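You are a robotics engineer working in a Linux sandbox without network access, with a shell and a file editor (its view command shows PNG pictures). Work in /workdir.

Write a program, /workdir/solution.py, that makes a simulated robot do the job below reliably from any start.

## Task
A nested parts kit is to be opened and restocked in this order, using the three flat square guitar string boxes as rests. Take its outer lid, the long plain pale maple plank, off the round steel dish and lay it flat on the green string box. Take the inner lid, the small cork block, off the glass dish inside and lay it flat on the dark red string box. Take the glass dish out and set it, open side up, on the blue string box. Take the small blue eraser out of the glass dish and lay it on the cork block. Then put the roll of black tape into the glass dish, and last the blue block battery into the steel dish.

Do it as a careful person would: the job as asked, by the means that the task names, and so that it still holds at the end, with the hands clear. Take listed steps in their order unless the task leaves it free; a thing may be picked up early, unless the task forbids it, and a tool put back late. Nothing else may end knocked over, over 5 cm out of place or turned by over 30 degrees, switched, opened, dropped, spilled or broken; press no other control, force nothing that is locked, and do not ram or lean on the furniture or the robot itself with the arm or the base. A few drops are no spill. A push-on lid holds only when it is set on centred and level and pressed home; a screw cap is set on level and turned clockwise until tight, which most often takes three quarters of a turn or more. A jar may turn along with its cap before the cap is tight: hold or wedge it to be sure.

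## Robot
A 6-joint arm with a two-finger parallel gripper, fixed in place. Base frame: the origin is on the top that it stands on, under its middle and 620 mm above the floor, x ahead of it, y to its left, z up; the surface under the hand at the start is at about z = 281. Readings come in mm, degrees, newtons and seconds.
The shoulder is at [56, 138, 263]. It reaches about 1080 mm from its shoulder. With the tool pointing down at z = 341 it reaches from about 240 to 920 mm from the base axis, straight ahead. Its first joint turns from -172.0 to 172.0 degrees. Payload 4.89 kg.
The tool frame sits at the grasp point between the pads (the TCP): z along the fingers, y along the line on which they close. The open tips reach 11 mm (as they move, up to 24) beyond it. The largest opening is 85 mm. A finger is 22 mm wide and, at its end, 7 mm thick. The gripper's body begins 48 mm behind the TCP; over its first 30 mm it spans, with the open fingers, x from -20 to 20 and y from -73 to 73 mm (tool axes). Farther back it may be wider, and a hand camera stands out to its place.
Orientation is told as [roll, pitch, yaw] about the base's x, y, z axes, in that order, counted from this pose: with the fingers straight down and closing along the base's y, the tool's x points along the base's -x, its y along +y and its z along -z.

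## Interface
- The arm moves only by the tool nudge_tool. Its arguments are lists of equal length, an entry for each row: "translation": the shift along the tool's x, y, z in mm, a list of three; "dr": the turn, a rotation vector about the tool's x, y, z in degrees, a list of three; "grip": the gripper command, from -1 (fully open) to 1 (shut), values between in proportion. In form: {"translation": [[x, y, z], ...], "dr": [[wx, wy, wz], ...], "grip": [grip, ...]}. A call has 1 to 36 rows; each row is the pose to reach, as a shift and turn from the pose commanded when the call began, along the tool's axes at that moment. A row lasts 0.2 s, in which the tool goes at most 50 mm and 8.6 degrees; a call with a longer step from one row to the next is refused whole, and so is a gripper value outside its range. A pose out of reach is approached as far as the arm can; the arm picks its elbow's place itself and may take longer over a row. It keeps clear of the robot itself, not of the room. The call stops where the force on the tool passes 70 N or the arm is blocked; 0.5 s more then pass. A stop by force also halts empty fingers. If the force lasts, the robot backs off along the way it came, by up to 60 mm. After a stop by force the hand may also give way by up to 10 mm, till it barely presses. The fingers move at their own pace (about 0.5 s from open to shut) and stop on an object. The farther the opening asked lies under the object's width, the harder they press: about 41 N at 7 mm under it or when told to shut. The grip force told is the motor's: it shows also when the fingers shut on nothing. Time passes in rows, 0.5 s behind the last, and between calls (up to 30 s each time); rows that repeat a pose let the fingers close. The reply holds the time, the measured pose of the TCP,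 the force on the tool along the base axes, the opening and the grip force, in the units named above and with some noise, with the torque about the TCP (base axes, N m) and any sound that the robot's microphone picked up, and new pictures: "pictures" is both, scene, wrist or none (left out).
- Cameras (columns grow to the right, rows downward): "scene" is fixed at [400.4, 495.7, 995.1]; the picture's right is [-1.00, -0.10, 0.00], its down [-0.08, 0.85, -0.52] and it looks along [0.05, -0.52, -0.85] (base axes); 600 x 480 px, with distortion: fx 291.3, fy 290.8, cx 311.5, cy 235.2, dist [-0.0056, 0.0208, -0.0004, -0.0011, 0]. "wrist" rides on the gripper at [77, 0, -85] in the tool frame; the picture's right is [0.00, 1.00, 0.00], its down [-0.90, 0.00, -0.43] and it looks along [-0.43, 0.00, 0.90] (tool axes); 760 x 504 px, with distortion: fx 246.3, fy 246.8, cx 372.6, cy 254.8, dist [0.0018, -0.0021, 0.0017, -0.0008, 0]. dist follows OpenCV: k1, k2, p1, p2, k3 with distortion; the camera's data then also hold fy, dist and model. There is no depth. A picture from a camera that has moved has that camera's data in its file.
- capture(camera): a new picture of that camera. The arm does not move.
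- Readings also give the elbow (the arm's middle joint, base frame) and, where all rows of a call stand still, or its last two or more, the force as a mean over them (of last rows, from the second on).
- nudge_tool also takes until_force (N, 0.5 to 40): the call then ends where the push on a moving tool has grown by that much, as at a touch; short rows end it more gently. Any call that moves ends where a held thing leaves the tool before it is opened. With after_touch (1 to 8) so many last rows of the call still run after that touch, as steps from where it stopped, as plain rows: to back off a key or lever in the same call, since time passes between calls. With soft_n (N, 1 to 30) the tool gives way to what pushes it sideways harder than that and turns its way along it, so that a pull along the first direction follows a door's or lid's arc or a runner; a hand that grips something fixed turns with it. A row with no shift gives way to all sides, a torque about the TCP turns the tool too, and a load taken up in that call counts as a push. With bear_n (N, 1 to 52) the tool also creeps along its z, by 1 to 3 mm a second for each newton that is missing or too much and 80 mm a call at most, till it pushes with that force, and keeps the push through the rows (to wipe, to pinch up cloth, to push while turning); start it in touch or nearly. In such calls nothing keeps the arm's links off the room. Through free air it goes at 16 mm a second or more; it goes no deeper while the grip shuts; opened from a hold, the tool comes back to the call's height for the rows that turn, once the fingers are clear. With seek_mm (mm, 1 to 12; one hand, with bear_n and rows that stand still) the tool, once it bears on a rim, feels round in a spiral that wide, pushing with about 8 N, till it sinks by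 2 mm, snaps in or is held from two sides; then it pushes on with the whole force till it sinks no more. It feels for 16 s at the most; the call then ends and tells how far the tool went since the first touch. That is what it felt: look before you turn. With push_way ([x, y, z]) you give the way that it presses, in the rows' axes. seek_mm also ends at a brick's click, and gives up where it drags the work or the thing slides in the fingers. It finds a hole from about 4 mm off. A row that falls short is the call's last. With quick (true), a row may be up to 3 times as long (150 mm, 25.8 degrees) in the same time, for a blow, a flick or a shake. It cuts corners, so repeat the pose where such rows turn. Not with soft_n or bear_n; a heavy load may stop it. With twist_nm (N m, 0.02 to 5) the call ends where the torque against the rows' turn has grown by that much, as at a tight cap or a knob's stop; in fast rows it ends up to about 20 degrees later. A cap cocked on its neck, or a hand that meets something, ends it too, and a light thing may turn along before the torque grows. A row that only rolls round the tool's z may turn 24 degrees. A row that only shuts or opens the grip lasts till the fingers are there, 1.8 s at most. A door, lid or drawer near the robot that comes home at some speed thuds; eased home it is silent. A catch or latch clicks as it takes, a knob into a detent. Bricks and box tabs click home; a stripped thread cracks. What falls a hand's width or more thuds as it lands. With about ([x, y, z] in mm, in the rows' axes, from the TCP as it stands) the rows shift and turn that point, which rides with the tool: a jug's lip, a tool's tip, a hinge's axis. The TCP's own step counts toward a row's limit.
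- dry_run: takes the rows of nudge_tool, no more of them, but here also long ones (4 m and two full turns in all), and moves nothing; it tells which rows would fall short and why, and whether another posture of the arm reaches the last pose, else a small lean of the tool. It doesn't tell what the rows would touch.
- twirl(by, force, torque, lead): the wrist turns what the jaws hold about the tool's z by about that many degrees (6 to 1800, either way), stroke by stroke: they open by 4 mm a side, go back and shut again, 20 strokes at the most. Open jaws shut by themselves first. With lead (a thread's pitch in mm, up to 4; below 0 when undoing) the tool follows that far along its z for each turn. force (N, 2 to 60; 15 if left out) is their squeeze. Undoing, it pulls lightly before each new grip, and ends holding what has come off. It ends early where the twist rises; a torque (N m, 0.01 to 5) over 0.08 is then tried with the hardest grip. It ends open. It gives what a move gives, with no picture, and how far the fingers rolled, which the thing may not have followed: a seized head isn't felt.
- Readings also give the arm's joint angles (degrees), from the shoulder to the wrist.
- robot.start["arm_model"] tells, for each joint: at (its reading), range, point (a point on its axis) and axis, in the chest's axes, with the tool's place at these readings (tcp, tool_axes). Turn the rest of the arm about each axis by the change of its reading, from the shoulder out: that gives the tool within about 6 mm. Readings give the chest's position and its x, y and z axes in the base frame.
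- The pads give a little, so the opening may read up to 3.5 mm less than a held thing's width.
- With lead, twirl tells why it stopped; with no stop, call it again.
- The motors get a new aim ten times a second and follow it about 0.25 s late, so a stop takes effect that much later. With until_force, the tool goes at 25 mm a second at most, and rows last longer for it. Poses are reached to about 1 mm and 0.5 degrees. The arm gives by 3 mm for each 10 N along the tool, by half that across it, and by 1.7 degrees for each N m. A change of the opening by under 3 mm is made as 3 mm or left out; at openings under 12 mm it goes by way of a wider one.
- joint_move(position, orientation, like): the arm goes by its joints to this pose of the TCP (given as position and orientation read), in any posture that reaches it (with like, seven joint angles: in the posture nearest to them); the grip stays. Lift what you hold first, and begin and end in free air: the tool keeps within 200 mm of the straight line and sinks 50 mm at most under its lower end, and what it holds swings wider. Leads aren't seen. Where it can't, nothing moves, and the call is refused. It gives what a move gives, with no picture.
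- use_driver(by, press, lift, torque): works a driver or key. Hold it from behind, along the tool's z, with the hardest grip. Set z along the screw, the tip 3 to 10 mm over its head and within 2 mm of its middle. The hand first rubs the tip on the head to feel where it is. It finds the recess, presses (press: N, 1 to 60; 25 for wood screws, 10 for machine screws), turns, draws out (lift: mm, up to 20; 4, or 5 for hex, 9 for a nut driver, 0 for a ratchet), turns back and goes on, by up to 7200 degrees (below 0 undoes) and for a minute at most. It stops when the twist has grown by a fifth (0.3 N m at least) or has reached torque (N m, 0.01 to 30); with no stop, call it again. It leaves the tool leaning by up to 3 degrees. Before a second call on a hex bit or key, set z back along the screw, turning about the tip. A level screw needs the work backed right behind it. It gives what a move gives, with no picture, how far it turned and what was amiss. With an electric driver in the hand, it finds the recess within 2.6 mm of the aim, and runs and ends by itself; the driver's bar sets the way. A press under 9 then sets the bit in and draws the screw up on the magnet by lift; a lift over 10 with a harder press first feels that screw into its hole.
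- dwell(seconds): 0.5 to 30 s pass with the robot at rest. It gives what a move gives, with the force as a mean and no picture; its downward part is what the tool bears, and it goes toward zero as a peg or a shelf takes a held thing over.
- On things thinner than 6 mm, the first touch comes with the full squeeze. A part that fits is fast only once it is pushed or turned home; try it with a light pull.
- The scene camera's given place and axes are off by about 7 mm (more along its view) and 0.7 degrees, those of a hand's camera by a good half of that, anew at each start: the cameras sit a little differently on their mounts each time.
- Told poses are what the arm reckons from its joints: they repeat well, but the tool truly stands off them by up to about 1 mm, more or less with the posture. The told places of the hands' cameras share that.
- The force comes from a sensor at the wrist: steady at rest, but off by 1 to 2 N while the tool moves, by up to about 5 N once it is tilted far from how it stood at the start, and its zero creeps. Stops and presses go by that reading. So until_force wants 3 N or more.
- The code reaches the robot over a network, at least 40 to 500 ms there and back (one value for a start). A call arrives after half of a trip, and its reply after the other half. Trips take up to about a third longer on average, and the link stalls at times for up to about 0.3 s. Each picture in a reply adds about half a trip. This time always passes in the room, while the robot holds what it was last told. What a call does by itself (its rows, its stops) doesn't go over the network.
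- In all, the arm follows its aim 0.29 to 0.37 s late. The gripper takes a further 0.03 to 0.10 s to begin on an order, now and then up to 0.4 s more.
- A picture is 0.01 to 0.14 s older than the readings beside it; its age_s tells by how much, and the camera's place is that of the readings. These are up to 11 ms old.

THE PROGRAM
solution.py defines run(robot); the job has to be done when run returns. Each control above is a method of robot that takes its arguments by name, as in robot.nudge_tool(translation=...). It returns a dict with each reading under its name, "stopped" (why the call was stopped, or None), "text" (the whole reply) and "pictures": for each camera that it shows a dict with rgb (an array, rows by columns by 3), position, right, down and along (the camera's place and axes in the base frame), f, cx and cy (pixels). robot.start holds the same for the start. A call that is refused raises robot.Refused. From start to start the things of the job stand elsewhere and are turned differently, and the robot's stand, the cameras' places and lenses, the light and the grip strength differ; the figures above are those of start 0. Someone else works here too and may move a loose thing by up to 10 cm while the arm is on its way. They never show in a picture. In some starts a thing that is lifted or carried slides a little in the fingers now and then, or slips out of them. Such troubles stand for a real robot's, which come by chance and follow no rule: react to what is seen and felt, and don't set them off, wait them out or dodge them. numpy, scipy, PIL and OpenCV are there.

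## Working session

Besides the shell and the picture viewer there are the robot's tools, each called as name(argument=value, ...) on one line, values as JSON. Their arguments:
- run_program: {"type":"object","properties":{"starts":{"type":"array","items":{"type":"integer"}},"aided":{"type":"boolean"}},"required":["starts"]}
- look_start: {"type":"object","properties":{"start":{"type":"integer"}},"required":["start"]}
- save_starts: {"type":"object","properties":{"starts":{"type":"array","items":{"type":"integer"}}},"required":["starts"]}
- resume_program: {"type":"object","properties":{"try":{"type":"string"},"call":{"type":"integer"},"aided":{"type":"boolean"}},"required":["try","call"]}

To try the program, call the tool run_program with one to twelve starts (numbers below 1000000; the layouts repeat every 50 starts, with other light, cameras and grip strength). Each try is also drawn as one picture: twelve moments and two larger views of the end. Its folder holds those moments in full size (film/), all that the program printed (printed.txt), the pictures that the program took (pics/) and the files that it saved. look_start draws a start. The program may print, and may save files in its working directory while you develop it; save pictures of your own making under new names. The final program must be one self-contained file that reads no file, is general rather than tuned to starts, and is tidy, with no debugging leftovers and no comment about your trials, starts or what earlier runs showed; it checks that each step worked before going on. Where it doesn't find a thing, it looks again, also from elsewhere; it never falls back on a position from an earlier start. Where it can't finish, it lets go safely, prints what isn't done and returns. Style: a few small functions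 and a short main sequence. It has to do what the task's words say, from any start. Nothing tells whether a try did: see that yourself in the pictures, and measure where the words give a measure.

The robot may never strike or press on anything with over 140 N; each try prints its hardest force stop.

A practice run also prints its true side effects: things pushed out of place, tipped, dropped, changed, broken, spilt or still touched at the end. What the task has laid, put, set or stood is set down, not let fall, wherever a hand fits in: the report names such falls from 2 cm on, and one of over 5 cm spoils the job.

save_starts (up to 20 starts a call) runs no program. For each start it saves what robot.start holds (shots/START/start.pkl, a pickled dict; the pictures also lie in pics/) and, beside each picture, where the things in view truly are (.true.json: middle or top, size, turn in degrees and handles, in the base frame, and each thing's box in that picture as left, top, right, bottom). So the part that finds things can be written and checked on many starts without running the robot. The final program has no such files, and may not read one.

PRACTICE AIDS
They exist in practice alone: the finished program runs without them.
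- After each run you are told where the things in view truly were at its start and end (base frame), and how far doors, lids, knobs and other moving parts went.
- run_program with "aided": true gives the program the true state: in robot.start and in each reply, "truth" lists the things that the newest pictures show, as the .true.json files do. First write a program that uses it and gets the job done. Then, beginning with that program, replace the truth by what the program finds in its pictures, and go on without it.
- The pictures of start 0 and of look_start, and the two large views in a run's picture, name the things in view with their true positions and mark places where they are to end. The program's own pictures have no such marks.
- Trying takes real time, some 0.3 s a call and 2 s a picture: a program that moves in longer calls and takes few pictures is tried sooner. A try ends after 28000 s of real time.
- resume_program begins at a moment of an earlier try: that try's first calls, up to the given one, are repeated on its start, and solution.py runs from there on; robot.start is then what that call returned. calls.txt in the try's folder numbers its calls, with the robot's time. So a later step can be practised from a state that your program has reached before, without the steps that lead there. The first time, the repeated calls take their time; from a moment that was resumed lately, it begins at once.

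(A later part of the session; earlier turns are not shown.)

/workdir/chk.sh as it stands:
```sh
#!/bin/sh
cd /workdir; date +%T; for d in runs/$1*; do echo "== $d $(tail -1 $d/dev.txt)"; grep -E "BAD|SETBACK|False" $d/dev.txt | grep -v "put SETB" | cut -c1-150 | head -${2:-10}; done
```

run_program(starts=[2,3,4,5,6,12,15,18,23,28,29,34], aided=true)

```text
start 2: the program ran to its end; ended at 4 s after 1 calls; force stops 0; side effects: pressed on bench with the arm or base; picture: runs/012_start2/film.png
truly, at the start (base frame, mm): maple blank middle [680.0, 200.0, 342.0], turned 180.0 degrees; green string box middle [744.0, -61.0, 286.0], turned 163.0 degrees; red string box middle [718.0, 381.0, 286.0], turned 116.0 degrees; glass dish middle [680.0, 200.0, 307.0], turned 180.0 degrees; blue string box middle [371.0, 373.0, 286.0], turned -10.0 degrees; black insulating tape middle [788.0, 67.0, 290.0], turned -31.0 degrees; block battery middle [1002.0, 36.0, 305.0], turned 179.0 degrees; steel parts dish middle [680.0, 200.0, 302.0], turned 180.0 degrees; lab beaker middle [515.0, -70.0, 329.0], turned 180.0 degrees; kitchen scale middle [360.0, 0.0, 290.0], turned 180.0 degrees; kitchen scale tare button middle [305.0, 86.0, 300.0], slid to -0.0 (shut 0.0, open 2.0)
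truly, at the end (base frame, mm): maple blank middle [680.0, 200.0, 342.0], turned 180.0 degrees; green string box middle [744.0, -61.0, 286.0], turned 163.0 degrees; red string box middle [718.0, 381.0, 286.0], turned 116.0 degrees; glass dish middle [680.0, 200.0, 307.0], turned 180.0 degrees; blue string box middle [371.0, 373.0, 286.0], turned -10.0 degrees; black insulating tape middle [788.0, 67.0, 290.0], turned -31.0 degrees; block battery middle [1002.0, 36.0, 305.0], turned 179.0 degrees; steel parts dish middle [680.0, 200.0, 302.0], turned 180.0 degrees; lab beaker middle [515.0, -70.0, 329.0], turned 180.0 degrees; kitchen scale middle [360.0, 0.0, 290.0], turned 180.0 degrees; kitchen scale tare button middle [305.0, 86.0, 300.0], slid to -0.0 (shut 0.0, open 2.0)
truly, parts that move: kitchen scale tare button slides from 0 (shut) to 2 (open) mm: -0 at the start, -0 to -0 on the way, -0 at the end
Stopped: the arm was stopped on its way.

start 3: the program ran to its end; ended at 419 s after 187 calls; force stops 0; side effects: none; picture: runs/012_start3/film.png
truly, at the start (base frame, mm): maple blank middle [250.0, -680.0, 342.0], turned 90.0 degrees; green string box middle [89.0, -616.0, 286.0], turned -11.0 degrees; red string box middle [456.0, -724.0, 286.0], turned 66.0 degrees; glass dish middle [250.0, -680.0, 307.0], turned 90.0 degrees; blue string box middle [310.0, -491.0, 286.0], turned -12.0 degrees; black insulating tape middle [207.0, -836.0, 290.0], turned -11.0 degrees; block battery middle [17.0, -848.0, 305.0], turned 17.0 degrees; steel parts dish middle [250.0, -680.0, 302.0], turned 90.0 degrees; kitchen scale tare button middle [136.0, -305.0, 300.0], slid to -0.0 (shut 0.0, open 2.0); kitchen scale middle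 [50.0, -360.0, 290.0], turned 90.0 degrees; lab beaker middle [-20.0, -515.0, 329.0], turned 90.0 degrees
truly, at the end (base frame, mm): maple blank middle [91.0, -618.0, 301.0], turned 84.0 degrees; green string box middle [89.0, -616.0, 286.0], turned -11.0 degrees; cork sanding block middle [457.0, -725.0, 296.0], turned 105.0 degrees; red string box middle [456.0, -724.0, 286.0], turned 66.0 degrees; glass dish middle [311.0, -492.0, 302.0], turned 135.0 degrees; blue string box middle [310.0, -491.0, 286.0], turned -12.0 degrees; blue fret eraser middle [459.0, -724.0, 304.0], turned 136.0 degrees; black insulating tape middle [315.0, -494.0, 303.0], turned 26.0 degrees; block battery middle [251.0, -681.0, 319.0], turned 93.0 degrees; steel parts dish middle [250.0, -680.0, 302.0], turned 90.0 degrees; yellow polishing cloth middle [347.0, -907.0, 283.0], its own corners [[437.0, -966.0, 282.0], [408.0, -814.0, 283.0], [260.0, -853.0, 284.0], [288.0, -999.0, 283.0]], 97% lying open; spare control knob middle [150.0, -920.0, 288.0], turned 90.0 degrees; spare control knob middle [138.0, -960.0, 288.0], turned 90.0 degrees; spare machine head middle [264.0, -1030.0, 297.0], turned 30.0 degrees; spare control knob middle [150.0, -1000.0, 288.0], turned 90.0 degrees; lab beaker middle [-20.0, -515.0, 329.0], turned 90.0 degrees
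truly, parts that move: kitchen scale tare button slides from 0 (shut) to 2 (open) mm: -0 at the start, -0 to -0 on the way, -0 at the end; red pliers handle turns from 0 (shut) to 32 (open) degrees: -0 at the start, -0 to -0 on the way, -0 at the end; white jig wire turns from -8 (shut) to 22 (open) degrees: 12 at the start, 12 to 12 on the way, 12 at the end

start 4: the program ran to its end; ended at 484 s after 219 calls; force stops 0; side effects: none; picture: runs/012_start4/film.png
truly, at the start (base frame, mm): maple blank middle [680.0, 150.0, 342.0], turned 180.0 degrees; green string box middle [771.0, -131.0, 286.0], turned -102.0 degrees; red string box middle [731.0, 307.0, 286.0], turned 40.0 degrees; glass dish middle [680.0, 150.0, 307.0], turned 180.0 degrees; blue string box middle [429.0, 345.0, 286.0], turned 83.0 degrees; black insulating tape middle [831.0, -9.0, 290.0], turned 86.0 degrees; block battery middle [926.0, -66.0, 305.0], turned 5.0 degrees; steel parts dish middle [680.0, 150.0, 302.0], turned 180.0 degrees; kitchen scale tare button middle [305.0, 36.0, 300.0], slid to -0.0 (shut 0.0, open 2.0); kitchen scale middle [360.0, -50.0, 290.0], turned 180.0 degrees; lab beaker middle [515.0, -120.0, 329.0], turned 180.0 degrees
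truly, at the end (base frame, mm): maple blank middle [776.0, -113.0, 301.0], turned 171.0 degrees; green string box middle [771.0, -131.0, 285.0], turned -103.0 degrees; cork sanding block middle [733.0, 306.0, 296.0], turned -180.0 degrees; red string box middle [731.0, 307.0, 286.0], turned 40.0 degrees; glass dish middle [429.0, 345.0, 302.0], turned 180.0 degrees; blue string box middle [429.0, 345.0, 286.0], turned 83.0 degrees; blue fret eraser middle [733.0, 305.0, 307.0], turned 168.0 degrees; black insulating tape middle [431.0, 340.0, 303.0], turned 112.0 degrees; block battery middle [681.0, 147.0, 319.0], turned 81.0 degrees; steel parts dish middle [680.0, 150.0, 302.0], turned 180.0 degrees; yellow polishing cloth middle [907.0, 247.0, 283.0], its own corners [[966.0, 337.0, 282.0], [815.0, 307.0, 283.0], [853.0, 159.0, 284.0], [999.0, 187.0, 283.0]], 97% lying open; spare control knob middle [920.0, 50.0, 288.0], turned 180.0 degrees; spare control knob middle [960.0, 38.0, 288.0], turned 180.0 degrees; spare control knob middle [1000.0, 50.0, 288.0], turned 180.0 degrees; spare machine head middle [1030.0, 164.0, 297.0], turned 120.0 degrees; white jig wire middle [1063.0, 250.0, 300.0], turned to 12.0 degrees (shut -8.0, open 22.0)
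truly, parts that move: kitchen scale tare button slides from 0 (shut) to 2 (open) mm: -0 at the start, -0 to -0 on the way, -0 at the end; white jig wire turns from -8 (shut) to 22 (open) degrees: 12 at the start, 12 to 12 on the way, 12 at the end; red pliers handle turns from 0 (shut) to 32 (open) degrees: -0 at the start, -0 to -0 on the way, -0 at the end
Trying again: the eraser slipped out of the fingers.
Trying again: the tape slipped out of the fingers.

start 5: the program ran to its end; ended at 398 s after 187 calls; force stops 0; side effects: none; picture: runs/012_start5/film.png
truly, at the start (base frame, mm): maple blank middle [680.0, 200.0, 342.0], turned 180.0 degrees; green string box middle [666.0, -47.0, 286.0], turned 129.0 degrees; red string box middle [712.0, 360.0, 286.0], turned 30.0 degrees; glass dish middle [680.0, 200.0, 307.0], turned 180.0 degrees; blue string box middle [363.0, 312.0, 286.0], turned 94.0 degrees; black insulating tape middle [938.0, 161.0, 290.0], turned -20.0 degrees; block battery middle [981.0, -3.0, 305.0], turned -156.0 degrees; steel parts dish middle [680.0, 200.0, 302.0], turned 180.0 degrees; kitchen scale tare button middle [305.0, 86.0, 300.0], slid to -0.0 (shut 0.0, open 2.0); kitchen scale middle [360.0, 0.0, 290.0], turned 180.0 degrees; lab beaker middle [515.0, -70.0, 329.0], turned 180.0 degrees
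truly, at the end (base frame, mm): maple blank middle [667.0, -37.0, 301.0], turned 156.0 degrees; green string box middle [666.0, -47.0, 285.0], turned 129.0 degrees; cork sanding block middle [714.0, 360.0, 296.0], turned -165.0 degrees; red string box middle [712.0, 360.0, 286.0], turned 30.0 degrees; glass dish middle [365.0, 312.0, 302.0], turned -134.0 degrees; blue string box middle [363.0, 312.0, 286.0], turned 94.0 degrees; blue fret eraser middle [714.0, 360.0, 304.0], turned -148.0 degrees; black insulating tape middle [367.0, 308.0, 303.0], turned -34.0 degrees; block battery middle [680.0, 200.0, 319.0], turned -96.0 degrees; steel parts dish middle [680.0, 200.0, 302.0], turned 180.0 degrees; yellow polishing cloth middle [907.0, 297.0, 283.0], its own corners [[967.0, 387.0, 282.0], [815.0, 357.0, 283.0], [853.0, 209.0, 284.0], [999.0, 237.0, 283.0]], 97% lying open; spare control knob middle [920.0, 100.0, 288.0], turned 180.0 degrees; spare control knob middle [960.0, 88.0, 288.0], turned 180.0 degrees; spare machine head middle [1030.0, 214.0, 297.0], turned 120.0 degrees; spare control knob middle [1000.0, 100.0, 288.0], turned 180.0 degrees; white jig wire middle [1063.0, 300.0, 300.0], turned to 12.0 degrees (shut -8.0, open 22.0)
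truly, parts that move: kitchen scale tare button slides from 0 (shut) to 2 (open) mm: -0 at the start, -0 to -0 on the way, -0 at the end; red pliers handle turns from 0 (shut) to 32 (open) degrees: -0 at the start, -0 to -0 on the way, -0 at the end; white jig wire turns from -8 (shut) to 22 (open) degrees: 12 at the start, 12 to 12 on the way, 12 at the end

start 6: the program ran to its end; ended at 448 s after 206 calls; force stops 0; side effects: none; picture: runs/012_start6/film.png
truly, at the start (base frame, mm): maple blank middle [680.0, 200.0, 342.0], turned 180.0 degrees; green string box middle [666.0, -12.0, 286.0], turned 168.0 degrees; red string box middle [729.0, 399.0, 286.0], turned -75.0 degrees; glass dish middle [680.0, 200.0, 307.0], turned 180.0 degrees; blue string box middle [540.0, 259.0, 286.0], turned -177.0 degrees; black insulating tape middle [916.0, -5.0, 290.0], turned 157.0 degrees; block battery middle [1057.0, -2.0, 305.0], turned -70.0 degrees; steel parts dish middle [680.0, 200.0, 302.0], turned 180.0 degrees; lab beaker middle [515.0, -70.0, 329.0], turned 180.0 degrees; kitchen scale middle [360.0, 0.0, 290.0], turned 180.0 degrees; kitchen scale tare button middle [305.0, 86.0, 300.0], slid to -0.0 (shut 0.0, open 2.0)
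truly, at the end (base frame, mm): maple blank middle [668.0, -11.0, 301.0], turned 147.0 degrees; green string box middle [666.0, -12.0, 285.0], turned 168.0 degrees; cork sanding block middle [730.0, 400.0, 296.0], turned -165.0 degrees; red string box middle [729.0, 399.0, 286.0], turned -75.0 degrees; glass dish middle [540.0, 257.0, 302.0], turned -164.0 degrees; blue string box middle [540.0, 259.0, 286.0], turned -177.0 degrees; blue fret eraser middle [730.0, 400.0, 304.0], turned -165.0 degrees; black insulating tape middle [538.0, 262.0, 303.0], turned -145.0 degrees; block battery middle [679.0, 198.0, 319.0], turned -89.0 degrees; steel parts dish middle [680.0, 200.0, 302.0], turned -180.0 degrees; yellow polishing cloth middle [907.0, 297.0, 283.0], its own corners [[966.0, 387.0, 282.0], [815.0, 358.0, 283.0], [853.0, 210.0, 284.0], [999.0, 237.0, 283.0]], 97% lying open; spare control knob middle [920.0, 100.0, 288.0], turned 180.0 degrees; spare control knob middle [960.0, 88.0, 288.0], turned 180.0 degrees; lab beaker middle [515.0, -70.0, 329.0], turned 180.0 degrees; potentiometer wiring jig middle [1100.0, 285.0, 297.0], turned -171.0 degrees
truly, parts that move: kitchen scale tare button slides from 0 (shut) to 2 (open) mm: -0 at the start, -0 to -0 on the way, -0 at the end; red pliers handle turns from 0 (shut) to 32 (open) degrees: -0 at the start, -0 to -0 on the way, -0 at the end; white jig wire turns from -8 (shut) to 22 (open) degrees: 12 at the start, 12 to 12 on the way, 12 at the end

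start 12: the program ran to its end; ended at 390 s after 187 calls; force stops 0; side effects: none; picture: runs/012_start12/film.png
truly, at the start (base frame, mm): maple blank middle [680.0, 150.0, 342.0], turned 180.0 degrees; green string box middle [583.0, -6.0, 286.0], turned -10.0 degrees; red string box middle [735.0, 308.0, 286.0], turned 46.0 degrees; glass dish middle [680.0, 150.0, 307.0], turned 180.0 degrees; blue string box middle [456.0, 261.0, 286.0], turned -37.0 degrees; black insulating tape middle [798.0, 13.0, 290.0], turned -104.0 degrees; block battery middle [905.0, 4.0, 305.0], turned -48.0 degrees; steel parts dish middle [680.0, 150.0, 302.0], turned 180.0 degrees; kitchen scale tare button middle [305.0, 36.0, 300.0], slid to -0.0 (shut 0.0, open 2.0); kitchen scale middle [360.0, -50.0, 290.0], turned 180.0 degrees; lab beaker middle [515.0, -120.0, 329.0], turned 180.0 degrees
truly, at the end (base frame, mm): maple blank middle [585.0, -7.0, 301.0], turned 135.0 degrees; green string box middle [583.0, -6.0, 285.0], turned -10.0 degrees; cork sanding block middle [737.0, 306.0, 296.0], turned 120.0 degrees; red string box middle [735.0, 307.0, 286.0], turned 46.0 degrees; glass dish middle [461.0, 265.0, 302.0], turned 149.0 degrees; blue string box middle [456.0, 261.0, 286.0], turned -37.0 degrees; blue fret eraser middle [739.0, 306.0, 304.0], turned 149.0 degrees; black insulating tape middle [462.0, 260.0, 303.0], turned -113.0 degrees; block battery middle [685.0, 149.0, 319.0], turned -7.0 degrees; steel parts dish middle [680.0, 150.0, 302.0], turned 180.0 degrees; yellow polishing cloth middle [907.0, 247.0, 283.0], its own corners [[966.0, 337.0, 282.0], [815.0, 307.0, 283.0], [853.0, 159.0, 284.0], [999.0, 187.0, 283.0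]], 97% lying open; spare control knob middle [920.0, 50.0, 288.0], turned 180.0 degrees; spare control knob middle [960.0, 38.0, 288.0], turned 180.0 degrees; spare machine head middle [1030.0, 164.0, 297.0], turned 120.0 degrees; spare control knob middle [1000.0, 50.0, 288.0], turned 180.0 degrees; white jig wire middle [1063.0, 250.0, 300.0], turned to 12.0 degrees (shut -8.0, open 22.0)
truly, parts that move: kitchen scale tare button slides from 0 (shut) to 2 (open) mm: -0 at the start, -0 to -0 on the way, -0 at the end; white jig wire turns from -8 (shut) to 22 (open) degrees: 12 at the start, 12 to 12 on the way, 12 at the end; red pliers handle turns from 0 (shut) to 32 (open) degrees: -0 at the start, -0 to -0 on the way, -0 at the end

start 15: the program ran to its end; ended at 5 s after 1 calls; force stops 0; side effects: none; picture: runs/012_start15/film.png
truly, at the start (base frame, mm): maple blank middle [680.0, 200.0, 342.0], turned 180.0 degrees; green string box middle [909.0, -38.0, 286.0], turned 3.0 degrees; red string box middle [668.0, 362.0, 286.0], turned 155.0 degrees; glass dish middle [680.0, 200.0, 307.0], turned 180.0 degrees; blue string box middle [527.0, 213.0, 286.0], turned -25.0 degrees; black insulating tape middle [807.0, 80.0, 290.0], turned -109.0 degrees; block battery middle [960.0, 142.0, 305.0], turned -100.0 degrees; steel parts dish middle [680.0, 200.0, 302.0], turned 180.0 degrees; kitchen scale tare button middle [305.0, 86.0, 300.0], slid to -0.0 (shut 0.0, open 2.0); kitchen scale middle [360.0, 0.0, 290.0], turned 180.0 degrees; lab beaker middle [515.0, -70.0, 329.0], turned 180.0 degrees
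truly, at the end (base frame, mm): maple blank middle [680.0, 200.0, 342.0], turned 180.0 degrees; green string box middle [909.0, -38.0, 286.0], turned 3.0 degrees; red string box middle [668.0, 362.0, 286.0], turned 155.0 degrees; glass dish middle [680.0, 200.0, 307.0], turned 180.0 degrees; blue string box middle [527.0, 213.0, 286.0], turned -25.0 degrees; black insulating tape middle [807.0, 80.0, 290.0], turned -109.0 degrees; block battery middle [960.0, 142.0, 305.0], turned -100.0 degrees; steel parts dish middle [680.0, 200.0, 302.0], turned 180.0 degrees; lab beaker middle [515.0, -70.0, 329.0], turned 180.0 degrees; kitchen scale middle [360.0, 0.0, 290.0], turned 180.0 degrees; kitchen scale tare button middle [305.0, 86.0, 300.0], slid to -0.0 (shut 0.0, open 2.0)
truly, parts that move: kitchen scale tare button slides from 0 (shut) to 2 (open) mm: -0 at the start, -0 to -0 on the way, -0 at the end
Stopped: the arm was stopped on its way.

start 18: the program ran to its end; ended at 442 s after 205 calls; force stops 0; side effects: none; picture: runs/012_start18/film.png
truly, at the start (base frame, mm): maple blank middle [250.0, -680.0, 342.0], turned 90.0 degrees; green string box middle [22.0, -692.0, 286.0], turned 129.0 degrees; red string box middle [440.0, -583.0, 286.0], turned -79.0 degrees; glass dish middle [250.0, -680.0, 307.0], turned 90.0 degrees; blue string box middle [333.0, -395.0, 286.0], turned 5.0 degrees; black insulating tape middle [45.0, -1005.0, 290.0], turned -151.0 degrees; block battery middle [-4.0, -924.0, 305.0], turned 61.0 degrees; steel parts dish middle [250.0, -680.0, 302.0], turned 90.0 degrees; lab beaker middle [-20.0, -515.0, 329.0], turned 90.0 degrees; kitchen scale middle [50.0, -360.0, 290.0], turned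 90.0 degrees; kitchen scale tare button middle [136.0, -305.0, 300.0], slid to -0.0 (shut 0.0, open 2.0)
truly, at the end (base frame, mm): maple blank middle [24.0, -694.0, 301.0], turned 63.0 degrees; green string box middle [22.0, -692.0, 286.0], turned 129.0 degrees; cork sanding block middle [441.0, -583.0, 296.0], turned 105.0 degrees; red string box middle [440.0, -583.0, 286.0], turned -79.0 degrees; glass dish middle [335.0, -397.0, 302.0], turned 120.0 degrees; blue string box middle [333.0, -395.0, 286.0], turned 5.0 degrees; blue fret eraser middle [442.0, -582.0, 304.0], turned 119.0 degrees; black insulating tape middle [332.0, -398.0, 303.0], turned 177.0 degrees; block battery middle [251.0, -681.0, 319.0], turned 84.0 degrees; steel parts dish middle [250.0, -680.0, 302.0], turned 90.0 degrees; yellow polishing cloth middle [347.0, -907.0, 283.0], its own corners [[437.0, -966.0, 282.0], [408.0, -814.0, 283.0], [260.0, -853.0, 284.0], [288.0, -999.0, 283.0]], 97% lying open; spare control knob middle [150.0, -920.0, 288.0], turned 90.0 degrees; spare control knob middle [138.0, -960.0, 288.0], turned 90.0 degrees; spare machine head middle [264.0, -1030.0, 297.0], turned 30.0 degrees; spare control knob middle [150.0, -1000.0, 288.0], turned 90.0 degrees; white jig wire middle [351.0, -1063.0, 300.0], turned to 12.0 degrees (shut -8.0, open 22.0)
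truly, parts that move: kitchen scale tare button slides from 0 (shut) to 2 (open) mm: -0 at the start, -0 to -0 on the way, -0 at the end; red pliers handle turns from 0 (shut) to 32 (open) degrees: -0 at the start, -0 to -0 on the way, -0 at the end; white jig wire turns from -8 (shut) to 22 (open) degrees: 12 at the start, 12 to 12 on the way, 12 at the end

start 23: the program ran to its end; ended at 435 s after 204 calls; force stops 0; side effects: none; picture: runs/012_start23/film.png
truly, at the start (base frame, mm): maple blank middle [680.0, 200.0, 342.0], turned 180.0 degrees; green string box middle [774.0, -82.0, 286.0], turned 172.0 degrees; red string box middle [721.0, 401.0, 286.0], turned 162.0 degrees; glass dish middle [680.0, 200.0, 307.0], turned 180.0 degrees; blue string box middle [505.0, 376.0, 286.0], turned 97.0 degrees; black insulating tape middle [907.0, -15.0, 290.0], turned -113.0 degrees; block battery middle [844.0, 28.0, 305.0], turned 53.0 degrees; steel parts dish middle [680.0, 200.0, 302.0], turned 180.0 degrees; lab beaker middle [515.0, -70.0, 329.0], turned 180.0 degrees; kitchen scale middle [360.0, 0.0, 290.0], turned 180.0 degrees; kitchen scale tare button middle [305.0, 86.0, 300.0], slid to -0.0 (shut 0.0, open 2.0)
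truly, at the end (base frame, mm): maple blank middle [771.0, -58.0, 301.0], turned 168.0 degrees; green string box middle [774.0, -82.0, 285.0], turned 172.0 degrees; cork sanding block middle [722.0, 400.0, 296.0], turned -165.0 degrees; red string box middle [721.0, 401.0, 286.0], turned 162.0 degrees; glass dish middle [506.0, 373.0, 302.0], turned -150.0 degrees; blue string box middle [505.0, 376.0, 286.0], turned 97.0 degrees; blue fret eraser middle [722.0, 401.0, 304.0], turned -150.0 degrees; black insulating tape middle [504.0, 377.0, 303.0], turned -7.0 degrees; block battery middle [680.0, 199.0, 319.0], turned 52.0 degrees; steel parts dish middle [680.0, 200.0, 302.0], turned 180.0 degrees; yellow polishing cloth middle [907.0, 297.0, 283.0], its own corners [[967.0, 387.0, 282.0], [815.0, 357.0, 283.0], [853.0, 209.0, 284.0], [999.0, 237.0, 283.0]], 97% lying open; spare control knob middle [920.0, 100.0, 288.0], turned 180.0 degrees; spare control knob middle [960.0, 88.0, 288.0], turned 180.0 degrees; spare machine head middle [1030.0, 214.0, 297.0], turned 120.0 degrees; spare control knob middle [1000.0, 100.0, 288.0], turned 180.0 degrees; potentiometer wiring jig middle [1100.0, 285.0, 297.0], turned -171.0 degrees
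truly, parts that move: kitchen scale tare button slides from 0 (shut) to 2 (open) mm: -0 at the start, -0 to -0 on the way, -0 at the end; white jig wire turns from -8 (shut) to 22 (open) degrees: 12 at the start, 12 to 12 on the way, 12 at the end; red pliers handle turns from 0 (shut) to 32 (open) degrees: -0 at the start, -0 to -0 on the way, -0 at the end

start 28: the program ran to its end; ended at 441 s after 204 calls; force stops 0; side effects: none; picture: runs/012_start28/film.png
truly, at the start (base frame, mm): maple blank middle [680.0, 200.0, 342.0], turned 180.0 degrees; green string box middle [527.0, 69.0, 286.0], turned -80.0 degrees; red string box middle [751.0, 394.0, 286.0], turned -162.0 degrees; glass dish middle [680.0, 200.0, 307.0], turned 180.0 degrees; blue string box middle [610.0, 387.0, 286.0], turned -178.0 degrees; black insulating tape middle [957.0, 28.0, 290.0], turned -112.0 degrees; block battery middle [861.0, 93.0, 305.0], turned 17.0 degrees; steel parts dish middle [680.0, 200.0, 302.0], turned 180.0 degrees; kitchen scale tare button middle [305.0, 86.0, 300.0], slid to -0.0 (shut 0.0, open 2.0); kitchen scale middle [360.0, 0.0, 290.0], turned 180.0 degrees
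truly, at the end (base frame, mm): maple blank middle [531.0, 72.0, 301.0], turned 126.0 degrees; green string box middle [527.0, 69.0, 285.0], turned -80.0 degrees; cork sanding block middle [752.0, 394.0, 296.0], turned 180.0 degrees; red string box middle [751.0, 394.0, 286.0], turned -162.0 degrees; glass dish middle [613.0, 384.0, 302.0], turned -150.0 degrees; blue string box middle [610.0, 387.0, 286.0], turned -178.0 degrees; blue fret eraser middle [751.0, 394.0, 304.0], turned -149.0 degrees; black insulating tape middle [610.0, 388.0, 303.0], turned -53.0 degrees; block battery middle [679.0, 198.0, 319.0], turned 19.0 degrees; steel parts dish middle [680.0, 200.0, 302.0], turned 180.0 degrees; yellow polishing cloth middle [907.0, 297.0, 283.0], its own corners [[967.0, 387.0, 282.0], [815.0, 357.0, 283.0], [853.0, 209.0, 284.0], [999.0, 237.0, 283.0]], 97% lying open; spare control knob middle [1000.0, 100.0, 288.0], turned 180.0 degrees; spare machine head middle [1030.0, 214.0, 297.0], turned 120.0 degrees; white jig wire middle [1063.0, 300.0, 300.0], turned to 12.0 degrees (shut -8.0, open 22.0); red pliers handle middle [1095.0, 158.0, 285.0], turned to -0.0 degrees (shut 0.0, open 32.0); red pliers middle [1100.0, 142.0, 285.0], turned 172.0 degrees
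truly, parts that move: kitchen scale tare button slides from 0 (shut) to 2 (open) mm: -0 at the start, -0 to -0 on the way, -0 at the end; white jig wire turns from -8 (shut) to 22 (open) degrees: 12 at the start, 12 to 12 on the way, 12 at the end; red pliers handle turns from 0 (shut) to 32 (open) degrees: -0 at the start, -0 to -0 on the way, -0 at the end

start 29: the program ran to its end; ended at 758 s after 320 calls; force stops 0; side effects: none; picture: runs/012_start29/film.png
truly, at the start (base frame, mm): maple blank middle [680.0, 200.0, 342.0], turned 180.0 degrees; green string box middle [649.0, -8.0, 286.0], turned -94.0 degrees; red string box middle [698.0, 375.0, 286.0], turned -85.0 degrees; glass dish middle [680.0, 200.0, 307.0], turned 180.0 degrees; blue string box middle [460.0, 234.0, 286.0], turned 1.0 degrees; black insulating tape middle [865.0, 3.0, 290.0], turned -14.0 degrees; block battery middle [1108.0, -14.0, 305.0], turned 51.0 degrees; steel parts dish middle [680.0, 200.0, 302.0], turned 180.0 degrees; kitchen scale tare button middle [305.0, 86.0, 300.0], slid to -0.0 (shut 0.0, open 2.0); kitchen scale middle [360.0, 0.0, 290.0], turned 180.0 degrees
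truly, at the end (base frame, mm): maple blank middle [649.0, -7.0, 301.0], turned 164.0 degrees; green string box middle [649.0, -8.0, 285.0], turned -94.0 degrees; cork sanding block middle [700.0, 374.0, 296.0], turned -166.0 degrees; red string box middle [698.0, 375.0, 286.0], turned -85.0 degrees; glass dish middle [461.0, 235.0, 302.0], turned -165.0 degrees; blue string box middle [460.0, 234.0, 286.0], turned 1.0 degrees; blue fret eraser middle [699.0, 374.0, 304.0], turned -165.0 degrees; black insulating tape middle [460.0, 232.0, 303.0], turned 32.0 degrees; block battery middle [1108.0, -14.0, 305.0], turned 51.0 degrees; steel parts dish middle [680.0, 200.0, 302.0], turned 180.0 degrees; felt wax dauber middle [1020.0, -80.0, 311.0], turned 180.0 degrees; spare control knob middle [1000.0, 100.0, 288.0], turned 180.0 degrees; spare control knob middle [960.0, 88.0, 288.0], turned 180.0 degrees; spare guitar pickup middle [1125.0, 65.0, 289.0], turned -156.0 degrees; red pliers middle [1100.0, 142.0, 285.0], turned 172.0 degrees; spare control knob middle [920.0, 100.0, 288.0], turned 180.0 degrees
truly, parts that move: kitchen scale tare button slides from 0 (shut) to 2 (open) mm: -0 at the start, -0 to -0 on the way, -0 at the end; white jig wire turns from -8 (shut) to 22 (open) degrees: 12 at the start, 12 to 12 on the way, 12 at the end; red pliers handle turns from 0 (shut) to 32 (open) degrees: -0 at the start, -0 to -0 on the way, -0 at the end
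Trying again: the fingers met something on their way to the battery.
Trying again: the fingers met something on their way to the battery.
Trying again: the fingers met something on their way to the battery.
Trying again: the fingers met something on their way to the battery.
Trying again: the fingers met something on their way to the battery.
Trying again: the fingers met something on their way to the battery.
Trying again: the fingers met something on their way to the battery.
Trying again: the fingers met something on their way to the battery.
Trying again: the fingers met something on their way to the battery.
Trying again: the fingers met something on their way to the battery.
Stopped: the battery could not be put in its place.

start 34: the program ran to its end; ended at 560 s after 284 calls; force stops 0; side effects: none; picture: runs/012_start34/film.png
truly, at the start (base frame, mm): maple blank middle [680.0, 200.0, 342.0], turned 180.0 degrees; green string box middle [519.0, 58.0, 286.0], turned 93.0 degrees; red string box middle [731.0, 402.0, 286.0], turned 164.0 degrees; glass dish middle [680.0, 200.0, 307.0], turned 180.0 degrees; blue string box middle [605.0, 341.0, 286.0], turned 2.0 degrees; black insulating tape middle [943.0, 34.0, 290.0], turned -172.0 degrees; block battery middle [1098.0, 198.0, 305.0], turned -143.0 degrees; steel parts dish middle [680.0, 200.0, 302.0], turned 180.0 degrees; kitchen scale tare button middle [305.0, 86.0, 300.0], slid to -0.0 (shut 0.0, open 2.0); kitchen scale middle [360.0, 0.0, 290.0], turned 180.0 degrees
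truly, at the end (base frame, mm): maple blank middle [532.0, 66.0, 301.0], turned 126.0 degrees; green string box middle [519.0, 58.0, 285.0], turned 93.0 degrees; cork sanding block middle [731.0, 402.0, 296.0], turned -165.0 degrees; red string box middle [731.0, 402.0, 286.0], turned 164.0 degrees; glass dish middle [605.0, 339.0, 302.0], turned -93.0 degrees; blue string box middle [605.0, 341.0, 286.0], turned 2.0 degrees; blue fret eraser middle [730.0, 402.0, 304.0], turned -151.0 degrees; black insulating tape middle [606.0, 343.0, 303.0], turned -141.0 degrees; block battery middle [1098.0, 198.0, 305.0], turned -143.0 degrees; steel parts dish middle [680.0, 200.0, 302.0], turned 180.0 degrees; spare machine head middle [1030.0, 214.0, 297.0], turned 120.0 degrees; spare control knob middle [1000.0, 100.0, 288.0], turned 180.0 degrees; red pliers handle middle [1095.0, 158.0, 285.0], turned to -0.0 degrees (shut 0.0, open 32.0); red pliers middle [1100.0, 142.0, 285.0], turned 172.0 degrees; spare control knob middle [960.0, 88.0, 288.0], turned 180.0 degrees; spare control knob middle [920.0, 100.0, 288.0], turned 180.0 degrees
truly, parts that move: kitchen scale tare button slides from 0 (shut) to 2 (open) mm: -0 at the start, -0 to -0 on the way, -0 at the end; white jig wire turns from -8 (shut) to 22 (open) degrees: 12 at the start, 12 to 12 on the way, 12 at the end; red pliers handle turns from 0 (shut) to 32 (open) degrees: -0 at the start, -0 to -0 on the way, -0 at the end
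Trying again: the fingers met something on their way to the battery.
Trying again: the fingers met something on their way to the battery.
Trying again: the fingers met something on their way to the battery.
Trying again: the fingers met something on their way to the battery.
Trying again: the fingers met something on their way to the battery.
Trying again: the fingers met something on their way to the battery.
Trying again: the fingers met something on their way to the battery.
Trying again: the fingers met something on their way to the battery.
Trying again: the fingers met something on their way to the battery.
Trying again: the fingers met something on their way to the battery.
Stopped: the battery could not be put in its place.
```

```bash
cd /workdir; ./chk.sh 012
```

```text
01:07:48
== runs/012_start12 [187] end clock 389.6 real 647
[0] spot green box 1 True 0.61 [588.8 -18.2 281. ] 81 (100, 100, 9) err [  5.8 -12.2   0. ] yaw 1 tilt 0 BAD
[0] spot red box 1 True 0.77 [737.7 303.2 281. ] 47 (100, 100, 9) err [ 2.7 -4.8  0. ] yaw 1 tilt 0 BAD
[122] spot eraser 1 True 1.30 [462.6 261.2 293.5] -31 (36, 9, 4) err [ 3.6 -1.8 -0.5] yaw -0 tilt 0 BAD
[146] spot tape 1 True 0.79 [802.6  11.6 280.5] 45 (50, 50, 17) err [ 4.6 -1.4 -0.5] yaw 0 tilt 0 BAD
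[170] spot battery 1 True 1.08 [908.7   0.4 280.5] 491 (26, 17, 45) err [ 3.7 -3.6 -0.5] yaw -1 tilt 0 BAD
== runs/012_start15 [1] end clock 4.4 real 5
[0] spot green box 1 True 0.55 [900. -38. 281.] 3 (100, 100, 9) err [-9.  0.  0.] yaw -0 tilt 0 BAD
[0] spot red box 1 False 0.20 None 0 (100, 100, 9) BAD
[1] survey SETBACK the arm was stopped on its way
== runs/012_start18 [205] end clock 441.6 real 702
[0] spot green box 1 True 0.79 [  29.2 -698.1  281. ] 39 (100, 100, 9) err [ 7.2 -6.1  0. ] yaw 0 tilt 0 BAD
[0] spot red box 1 True 0.81 [ 449.1 -587.6  281. ] 11 (100, 100, 9) err [ 9.1 -4.6  0. ] yaw 0 tilt 0 BAD
[188] spot battery 1 True 1.02 [  -6.3 -927.7  280.4] 56 (26, 17, 45) err [-2.3 -3.7 -0.6] yaw -5 tilt 0 BAD
== runs/012_start2 [1] end clock 3.6 real 4
[0] spot green box 1 True 0.66 [738.2 -46.2 281. ] 73 (100, 100, 9) err [-5.8 14.8  0. ] yaw -0 tilt 0 BAD
[0] spot red box 1 False 0.12 None 0 (100, 100, 9) BAD
[1] survey SETBACK the arm was stopped on its way
== runs/012_start23 [204] end clock 435.2 real 693
[0] spot green box 1 True 0.68 [776.2 -74.3 281. ] -8 (100, 100, 9) err [2.2 7.7 0. ] yaw 0 tilt 0 BAD
[0] spot red box 1 True 0.28 [746.8 405.8 281. ] 73 (100, 100, 9) err [25.8  4.8  0. ] yaw 1 tilt 0 BAD
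[187] spot battery 1 True 0.80 [847.8  33.6 280.4] 52 (26, 17, 45) err [ 3.8  5.6 -0.6] yaw -1 tilt 0 BAD
== runs/012_start28 [204] end clock 441.3 real 684
[0] spot green box 1 True 0.80 [527.9  48.7 281. ] 10 (100, 100, 9) err [  0.9 -20.3   0. ] yaw -0 tilt 0 BAD
[0] spot red box 1 True 0.79 [750.5 380.  281. ] 19 (100, 100, 9) err [ -0.5 -14.    0. ] yaw 1 tilt 0 BAD
[163] spot tape 1 True 0.61 [795.   80.9 281.5] 45 (50, 50, 17) err [ 4.  -1.1  0.5] yaw 0 tilt 0 BAD
== runs/012_start29 [320] end clock 758.1 real 983
[0] spot green box 1 True 0.53 [665.4 -18.1 281. ] -3 (100, 100, 9) err [ 16.4 -10.1   0. ] yaw 1 tilt 0 BAD
[0] spot red box 1 True 0.82 [713.4 369.8 281. ] 6 (100, 100, 9) err [15.4 -5.2  0. ] yaw 1 tilt 0 BAD
[194] pick SETBACK the fingers met something on their way to the battery
[208] pick SETBACK the fingers met something on their way to the battery
[222] pick SETBACK the fingers met something on their way to the battery
[236] pick SETBACK the fingers met something on their way to the battery
[250] pick SETBACK the fingers met something on their way to the battery
[264] pick SETBACK the fingers met something on their way to the battery
[278] pick SETBACK the fingers met something on their way to the battery
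[292] pick SETBACK the fingers met something on their way to the battery
== runs/012_start3 [187] end clock 418.2 real 684
[0] spot red box 1 True 0.84 [ 460.5 -723.4  281. ] 66 (100, 100, 9) err [4.5 0.6 0. ] yaw 0 tilt 0 BAD
== runs/012_start34 [284] end clock 559.9 real 841
[0] spot green box 1 True 0.84 [521.4  51.  281. ] 4 (100, 100, 9) err [ 2.4 -7.   0. ] yaw 1 tilt 0 BAD
[0] spot red box 1 True 0.33 [753.  396.1 281. ] 76 (100, 100, 9) err [22.  -5.9  0. ] yaw 2 tilt 0 BAD
[176] pick SETBACK the fingers met something on their way to the battery
[188] pick SETBACK the fingers met something on their way to the battery
[200] pick SETBACK the fingers met something on their way to the battery
[212] pick SETBACK the fingers met something on their way to the battery
[224] pick SETBACK the fingers met something on their way to the battery
[236] pick SETBACK the fingers met something on their way to the battery
[248] pick SETBACK the fingers met something on their way to the battery
[260] pick SETBACK the fingers met something on their way to the battery
== runs/012_start4 [219] end clock 483.1 real 729
[0] spot green box 1 True 0.63 [ 767.9 -148.8  281. ] 77 (100, 100, 9) err [ -3.1 -17.8   0. ] yaw -1 tilt 0 BAD
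[0] spot red box 1 True 0.69 [733.1 298.1 281. ] 39 (100, 100, 9) err [ 2.1 -8.9  0. ] yaw -1 tilt 0 BAD
[129] set_down SETBACK the eraser slipped out of the fingers
[168] set_down SETBACK the tape slipped out of the fingers
== runs/012_start5 [187] end clock 398.2 real 659
[0] spot green box 1 True 0.60 [669.5 -39.4 281. ] 39 (100, 100, 9) err [3.5 7.6 0. ] yaw -0 tilt 0 BAD
[0] spot red box 1 True 0.65 [710.4 364.4 281. ] 31 (100, 100, 9) err [-1.6  4.4  0. ] yaw 1 tilt 0 BAD
[146] spot tape 1 True 0.72 [943.1 162.3 281.3] 135 (50, 50, 17) err [5.1 1.3 0.3] yaw 0 tilt 0 BAD
== runs/012_start6 [206] end clock 448.3 real 704
[0] spot green box 1 True 0.77 [676.1   2.3 281. ] -12 (100, 100, 9) err [10.1 14.3  0. ] yaw -0 tilt 0 BAD
[0] spot red box 1 True 0.86 [744.7 417.6 281. ] 14 (100, 100, 9) err [15.7 18.6  0. ] yaw -1 tilt 0 BAD
```

```bash
cd /workdir && cat build.sh && wc -l src/*.py && cat src/a_head.py src/b_things.py src/c_view.py
```

```text
#!/bin/sh
# build.sh [clean|log|truth]
cd /workdir; cat src/*.py > solution.py
case $1 in log) echo "_TRUTH=False" >> solution.py; cat dev/hook.py >> solution.py;; truth) echo "_TRUTH=True" >> solution.py; cat dev/hook.py >> solution.py;; esac
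python3 -c "compile(open('solution.py').read(),'s','exec')"; cat src/*.py | wc -l
  108 src/a_head.py
  127 src/b_things.py
   51 src/c_view.py
   68 src/d_find.py
  176 src/e_survey.py
  175 src/f_arm.py
  136 src/g_plan.py
  268 src/h_act.py
 1109 total
"""Opens the nested parts kit and restocks it.

The hand camera first surveys the bench: the pictures calibrate the camera's mount and give
the back board and the heights of the clutter. Each step then looks for its two things,
moves one onto the other, and looks again; it is repeated until it is seen to hold.
Lengths are in mm and angles in degrees, in the base frame.
"""
from dataclasses import dataclass, replace
from itertools import product

import cv2
import numpy as np
from scipy import ndimage
from scipy.spatial.transform import Rotation

UP = np.array([0.0, 0.0, 1.0])
LEVEL = 1 - UP
FINGERS_DOWN = np.diag([-1.0, 1.0, -1.0])
NOMINAL_BENCH = 281.0
SHOULDER = np.array([60.0, 0.0, 263.0])
HAND_LENGTH = 242.0
FULL_STRETCH = 808.0
WRIST_ROOM = 187.0
WIDE_OPEN = 85.0
CAMERA = np.array([77.0, 0.0, -85.0])


class Unfinished(Exception):
    """The job cannot be carried on."""


class Setback(Exception):
    """One attempt at a step went wrong; another may work."""


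# ---------------------------------------------------------------- geometry

def turn(vectors):
    """The rotation matrices of rotation vectors."""
    return Rotation.from_rotvec(vectors, degrees=True).as_matrix()


def turn_vector(matrix):
    return Rotation.from_matrix(matrix).as_rotvec(degrees=True)


def attitude(angles):
    """The rotation matrices of rows of yaw, roll and pitch."""
    return Rotation.from_euler("ZXY", angles, degrees=True).as_matrix()


def heading(angle):
    return np.stack([np.cos(np.radians(angle)), np.sin(np.radians(angle)), 0 * angle], -1)


def bearing(vector):
    return np.degrees(np.arctan2(vector[..., 1], vector[..., 0]))


def wrap(angle, period=360):
    return (angle + period / 2) % period - period / 2


def length(vector):
    return np.linalg.norm(vector, axis=-1)


def unit(vector):
    return vector / length(vector)[..., None]


def angle_between(vectors, other):
    return np.degrees(np.arccos(np.clip(unit(vectors) @ unit(other), -1, 1)))


def apart(a, b):
    """The level distance between points."""
    return np.hypot(a[..., 0] - b[..., 0], a[..., 1] - b[..., 1])


def span(reach, step):
    return np.arange(-round(reach / step), round(reach / step) + 1) * float(step)


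def lattice(*choices):
    """Every combination of the choices, one to a row."""
    return np.stack(np.meshgrid(*choices, indexing="ij"), -1).reshape(-1, len(choices)) * 1.0


def block(*ranges, step=10):
    """Points that fill a block."""
    return lattice(*(np.linspace(a, b, int(np.ceil((b - a) / step)) + 1) for a, b in ranges))


def level_grid(centre, reach, step):
    """A level square of points around the centre, indexed by [y, x]."""
    x, y = np.meshgrid(span(reach, step), span(reach, step))
    return np.float32(np.dstack([x, y, 0 * x]) + centre)


def ramp(value, zero, one):
    return np.clip((value - zero) / (one - zero), 0, 1)


def blur(image, sigma):
    return cv2.GaussianBlur(np.float32(image), (int(4 * sigma) | 1,) * 2, sigma)


# ---------------------------------------------------------------- the things
# A colour is told by how much greener, bluer and lighter it is than the bench's wood.

def is_wood(green, blue, light):
    return (ramp(green, 0.07, 0.04) * ramp(green - 0.25 * np.maximum(blue, 0), -0.16, -0.12)
            * ramp(blue, 0.42, 0.3) * ramp(light, -1.2, -0.9))


def is_maple(green, blue, light):
    return ramp(green + 0.3 * blue, 0.0, 0.06) * ramp(green, 0.08, 0.05) * ramp(blue, 0.48, 0.36)


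def is_cork(green, blue, light):
    return (ramp(green, 0.0, 0.04) * ramp(green, 0.18, 0.14) * ramp(blue, 0.42, 0.22)
            * ramp(light, -1.6, -1.1))


def is_grey(green, blue, light):
    return ramp(blue - 0.1 * light, 0.25, 0.42) * ramp(blue, 1.0, 0.8) * ramp(abs(green), 0.14, 0.08)


def is_black(green, blue, light):
    return ramp(blue - 0.3 * light, 0.2, 0.6) * ramp(blue, 1.1, 0.7) * ramp(light, 1.2, -1.3)


def is_glass(green, blue, light):
    return ramp(green, -0.1, 0.1)


def is_green(green, blue, light):
    return ramp(green, 0.04, 0.2) * ramp(blue, 0.1, 0.4)


def is_red(green, blue, light):
    return ramp(green - 0.15 * blue, -0.1, -0.2) * ramp(blue, 0.85, 0.7) * ramp(green, -0.04, -0.1)


def is_blue(green, blue, light):
    return ramp(blue, 0.15, 1.05) * ramp(green, 0.1, 0.04) * ramp(green, -0.32, -0.24)


def is_turquoise(green, blue, light):
    return ramp(blue, 0.5, 0.9) * ramp(green, 0.02, 0.11) * ramp(green, 0.4, 0.3)


@dataclass(eq=False)
class Thing:
    """A block, or with a bore a round thing, that stands level on its foot. It counts as seen
    where its outline has that contrast; the fingers take it as deep as its bite."""
    name: str
    size: tuple
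    colour: object = None
    contrast: float = 0
    bite: float = 0
    bore: float = 0
    floor: float = 0
    foot: np.ndarray = None
    yaw: float = 0.0

    @property
    def top(self):
        return self.foot + self.size[2] * UP

    def seat(self, other):
        """Where the other thing's foot is when it rests on or in the middle of this one."""
        return self.foot + self.floor * UP if other.size[0] < 2 * self.bore else self.top

    def rests_on(self, other):
        play = other.bore - self.size[0] / 2 + 2 if other.bore else 0.34 * other.size[1]
        return length(self.foot - other.seat(self)) < play

    def body(self):
        """Points on the underside and the top, in the thing's own axes."""
        x, y, z = np.array(self.size) / 2
        under = x * heading(np.arange(0, 360, 7.5)) if self.bore else block((-x, x), (-y, y), (0, 0))
        return np.array([under, under + 2 * z * UP])

    def edges(self):
        """Points along the edges and the normals of the two faces at each, in its own axes."""
        if self.bore:
            rim = self.body().reshape(-1, 3)
            return rim, unit(rim * LEVEL), np.sign(rim - 1) * UP
        half, rows = np.array(self.size) / 2, []
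        for (i, j, k), a, b in product([(0, 1, 2), (1, 0, 2), (2, 0, 1)], (-1, 1), (-1, 1)):
            along, first, second = np.eye(3)[[i, j, k]] * [[1], [a], [b]]
            for part in np.linspace(-1, 1, 2 + int(30 * half[i] / half.sum()))[1:-1]:
                rows.append([(part * along + first + second + UP) * half, first, second])
        return np.moveaxis(rows, 1, 0)

    def hull(self):
        return self.body().reshape(-1, 3) @ turn(self.yaw * UP).T + self.foot

    def outside(self, points):
        """How far the points lie outside the footprint; negative within it."""
        if self.bore:
            return apart(points, self.foot) - self.size[0] / 2
        x, y = (abs((points - self.foot) @ heading(self.yaw + 90 * k)) - self.size[k] / 2
                for k in (0, 1))
        return np.where((x > 0) & (y > 0), np.hypot(x, y), np.maximum(x, y))

    def gap(self, points):
        """The level distance from the points to those parts that reach up to them."""
        gap, height = self.outside(points), points[..., 2] - self.foot[2]
        if self.bore:
            hollow = self.bore - apart(points, self.foot)
            gap = np.where(height > self.floor, np.maximum(gap, hollow), gap)
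        return np.where(height < self.size[2], gap, np.inf)


class Kit:
    def __init__(self):
        self.plank = Thing("maple plank", (300, 70, 22), is_maple, 0.38, bite=17)
        self.cork = Thing("cork block", (80, 50, 12), is_cork, 0.45, bite=9.5)
        self.glass = Thing("glass dish", (84, 84, 24), is_glass, 0.15, bite=17, bore=38.5, floor=4)
        self.eraser = Thing("eraser", (36, 9, 4), is_turquoise, 0.55, bite=3)
        self.tape = Thing("tape", (50, 50, 17), is_black, 0.33, bite=10, bore=16.5)
        self.battery = Thing("battery", (26, 17, 45), is_blue, 0.28, bite=28)
        self.steel = Thing("steel dish", (148, 148, 42), is_grey, 0.3, bore=68, floor=14)
        self.green = Thing("green box", (100, 100, 9), is_green, 0.22)
        self.red = Thing("red box", (100, 100, 9), is_red, 0.22)
        self.blue = Thing("blue box", (100, 100, 9), is_blue, 0.3)

    def known(self, but=()):
        names = [thing.name for thing in but]
        return [t for t in vars(self).values() if t.foot is not None and t.name not in names]


# ---------------------------------------------------------------- pictures

class View:
    """A picture with its camera. Hidden pixels are NaN."""

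    def __init__(self, picture, mount=np.zeros(6), hiding=()):
        self.picture = picture
        self.remount(mount)
        rgb = self.hide(blur(picture["rgb"], 0.8) + 6, hiding)
        red, green, blue = np.moveaxis(rgb, 2, 0)
        wooden = (red > green) & (green > 1.2 * blue) & (green < 2.1 * blue) & (red > 80)
        wood = np.median(rgb[wooden], axis=0) if wooden.any() else np.float32([190, 145, 95])
        red, green, blue = np.moveaxis(np.log(rgb / wood), 2, 0)
        self.colour = np.dstack([green - red - 0.36 * (blue - red), blue - red, green])

    def remount(self, mount):
        """Corrects the camera's told place by a shift and a turn in its own axes."""
        axes = np.array([self.picture[k] for k in ("right", "down", "along")], float).T
        self.eye = np.array(self.picture["position"], float) + axes @ mount[:3]
        self.axes = axes @ turn(mount[3:])

    def project(self, points):
        lens = self.picture
        k1, k2, p1, p2, k3 = (float(k) for k in lens.get("dist", np.zeros(5)))
        local = np.float32(points - np.float32(self.eye)) @ np.float32(self.axes)
        depth = np.maximum(local[..., 2], 1)
        x, y = local[..., 0] / depth, local[..., 1] / depth
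        r = x * x + y * y
        near = r < 6
        radial = r * (k1 + r * (k2 + r * k3))
        dx = x * radial + 2 * p1 * x * y + p2 * (r + 2 * x * x)
        dy = y * radial + 2 * p2 * x * y + p1 * (r + 2 * y * y)
        return (float(lens["f"]) * (x + near * dx) + float(lens["cx"]),
                float(lens.get("fy", lens["f"])) * (y + near * dy) + float(lens["cy"]))

    def hide(self, image, hulls):
        for points in hulls:
            pixels = np.stack(self.project(points), -1).clip(-9000, 9000).astype(np.int32)
            cv2.fillConvexPoly(image, cv2.convexHull(pixels), (np.nan,) * 3)
        return image

    def likeness(self, colour, hiding=()):
        """How well each pixel has that colour, from 0 to 1."""
        return self.hide(np.float32(colour(*np.moveaxis(self.colour, 2, 0))), hiding)

    def sample(self, grid, image=None):
        """What the picture, or a map of the same size, shows at a grid of points."""
        image = self.colour if image is None else image
        return cv2.remap(image, *self.project(grid), cv2.INTER_LINEAR, borderValue=(np.nan,) * 4)
```

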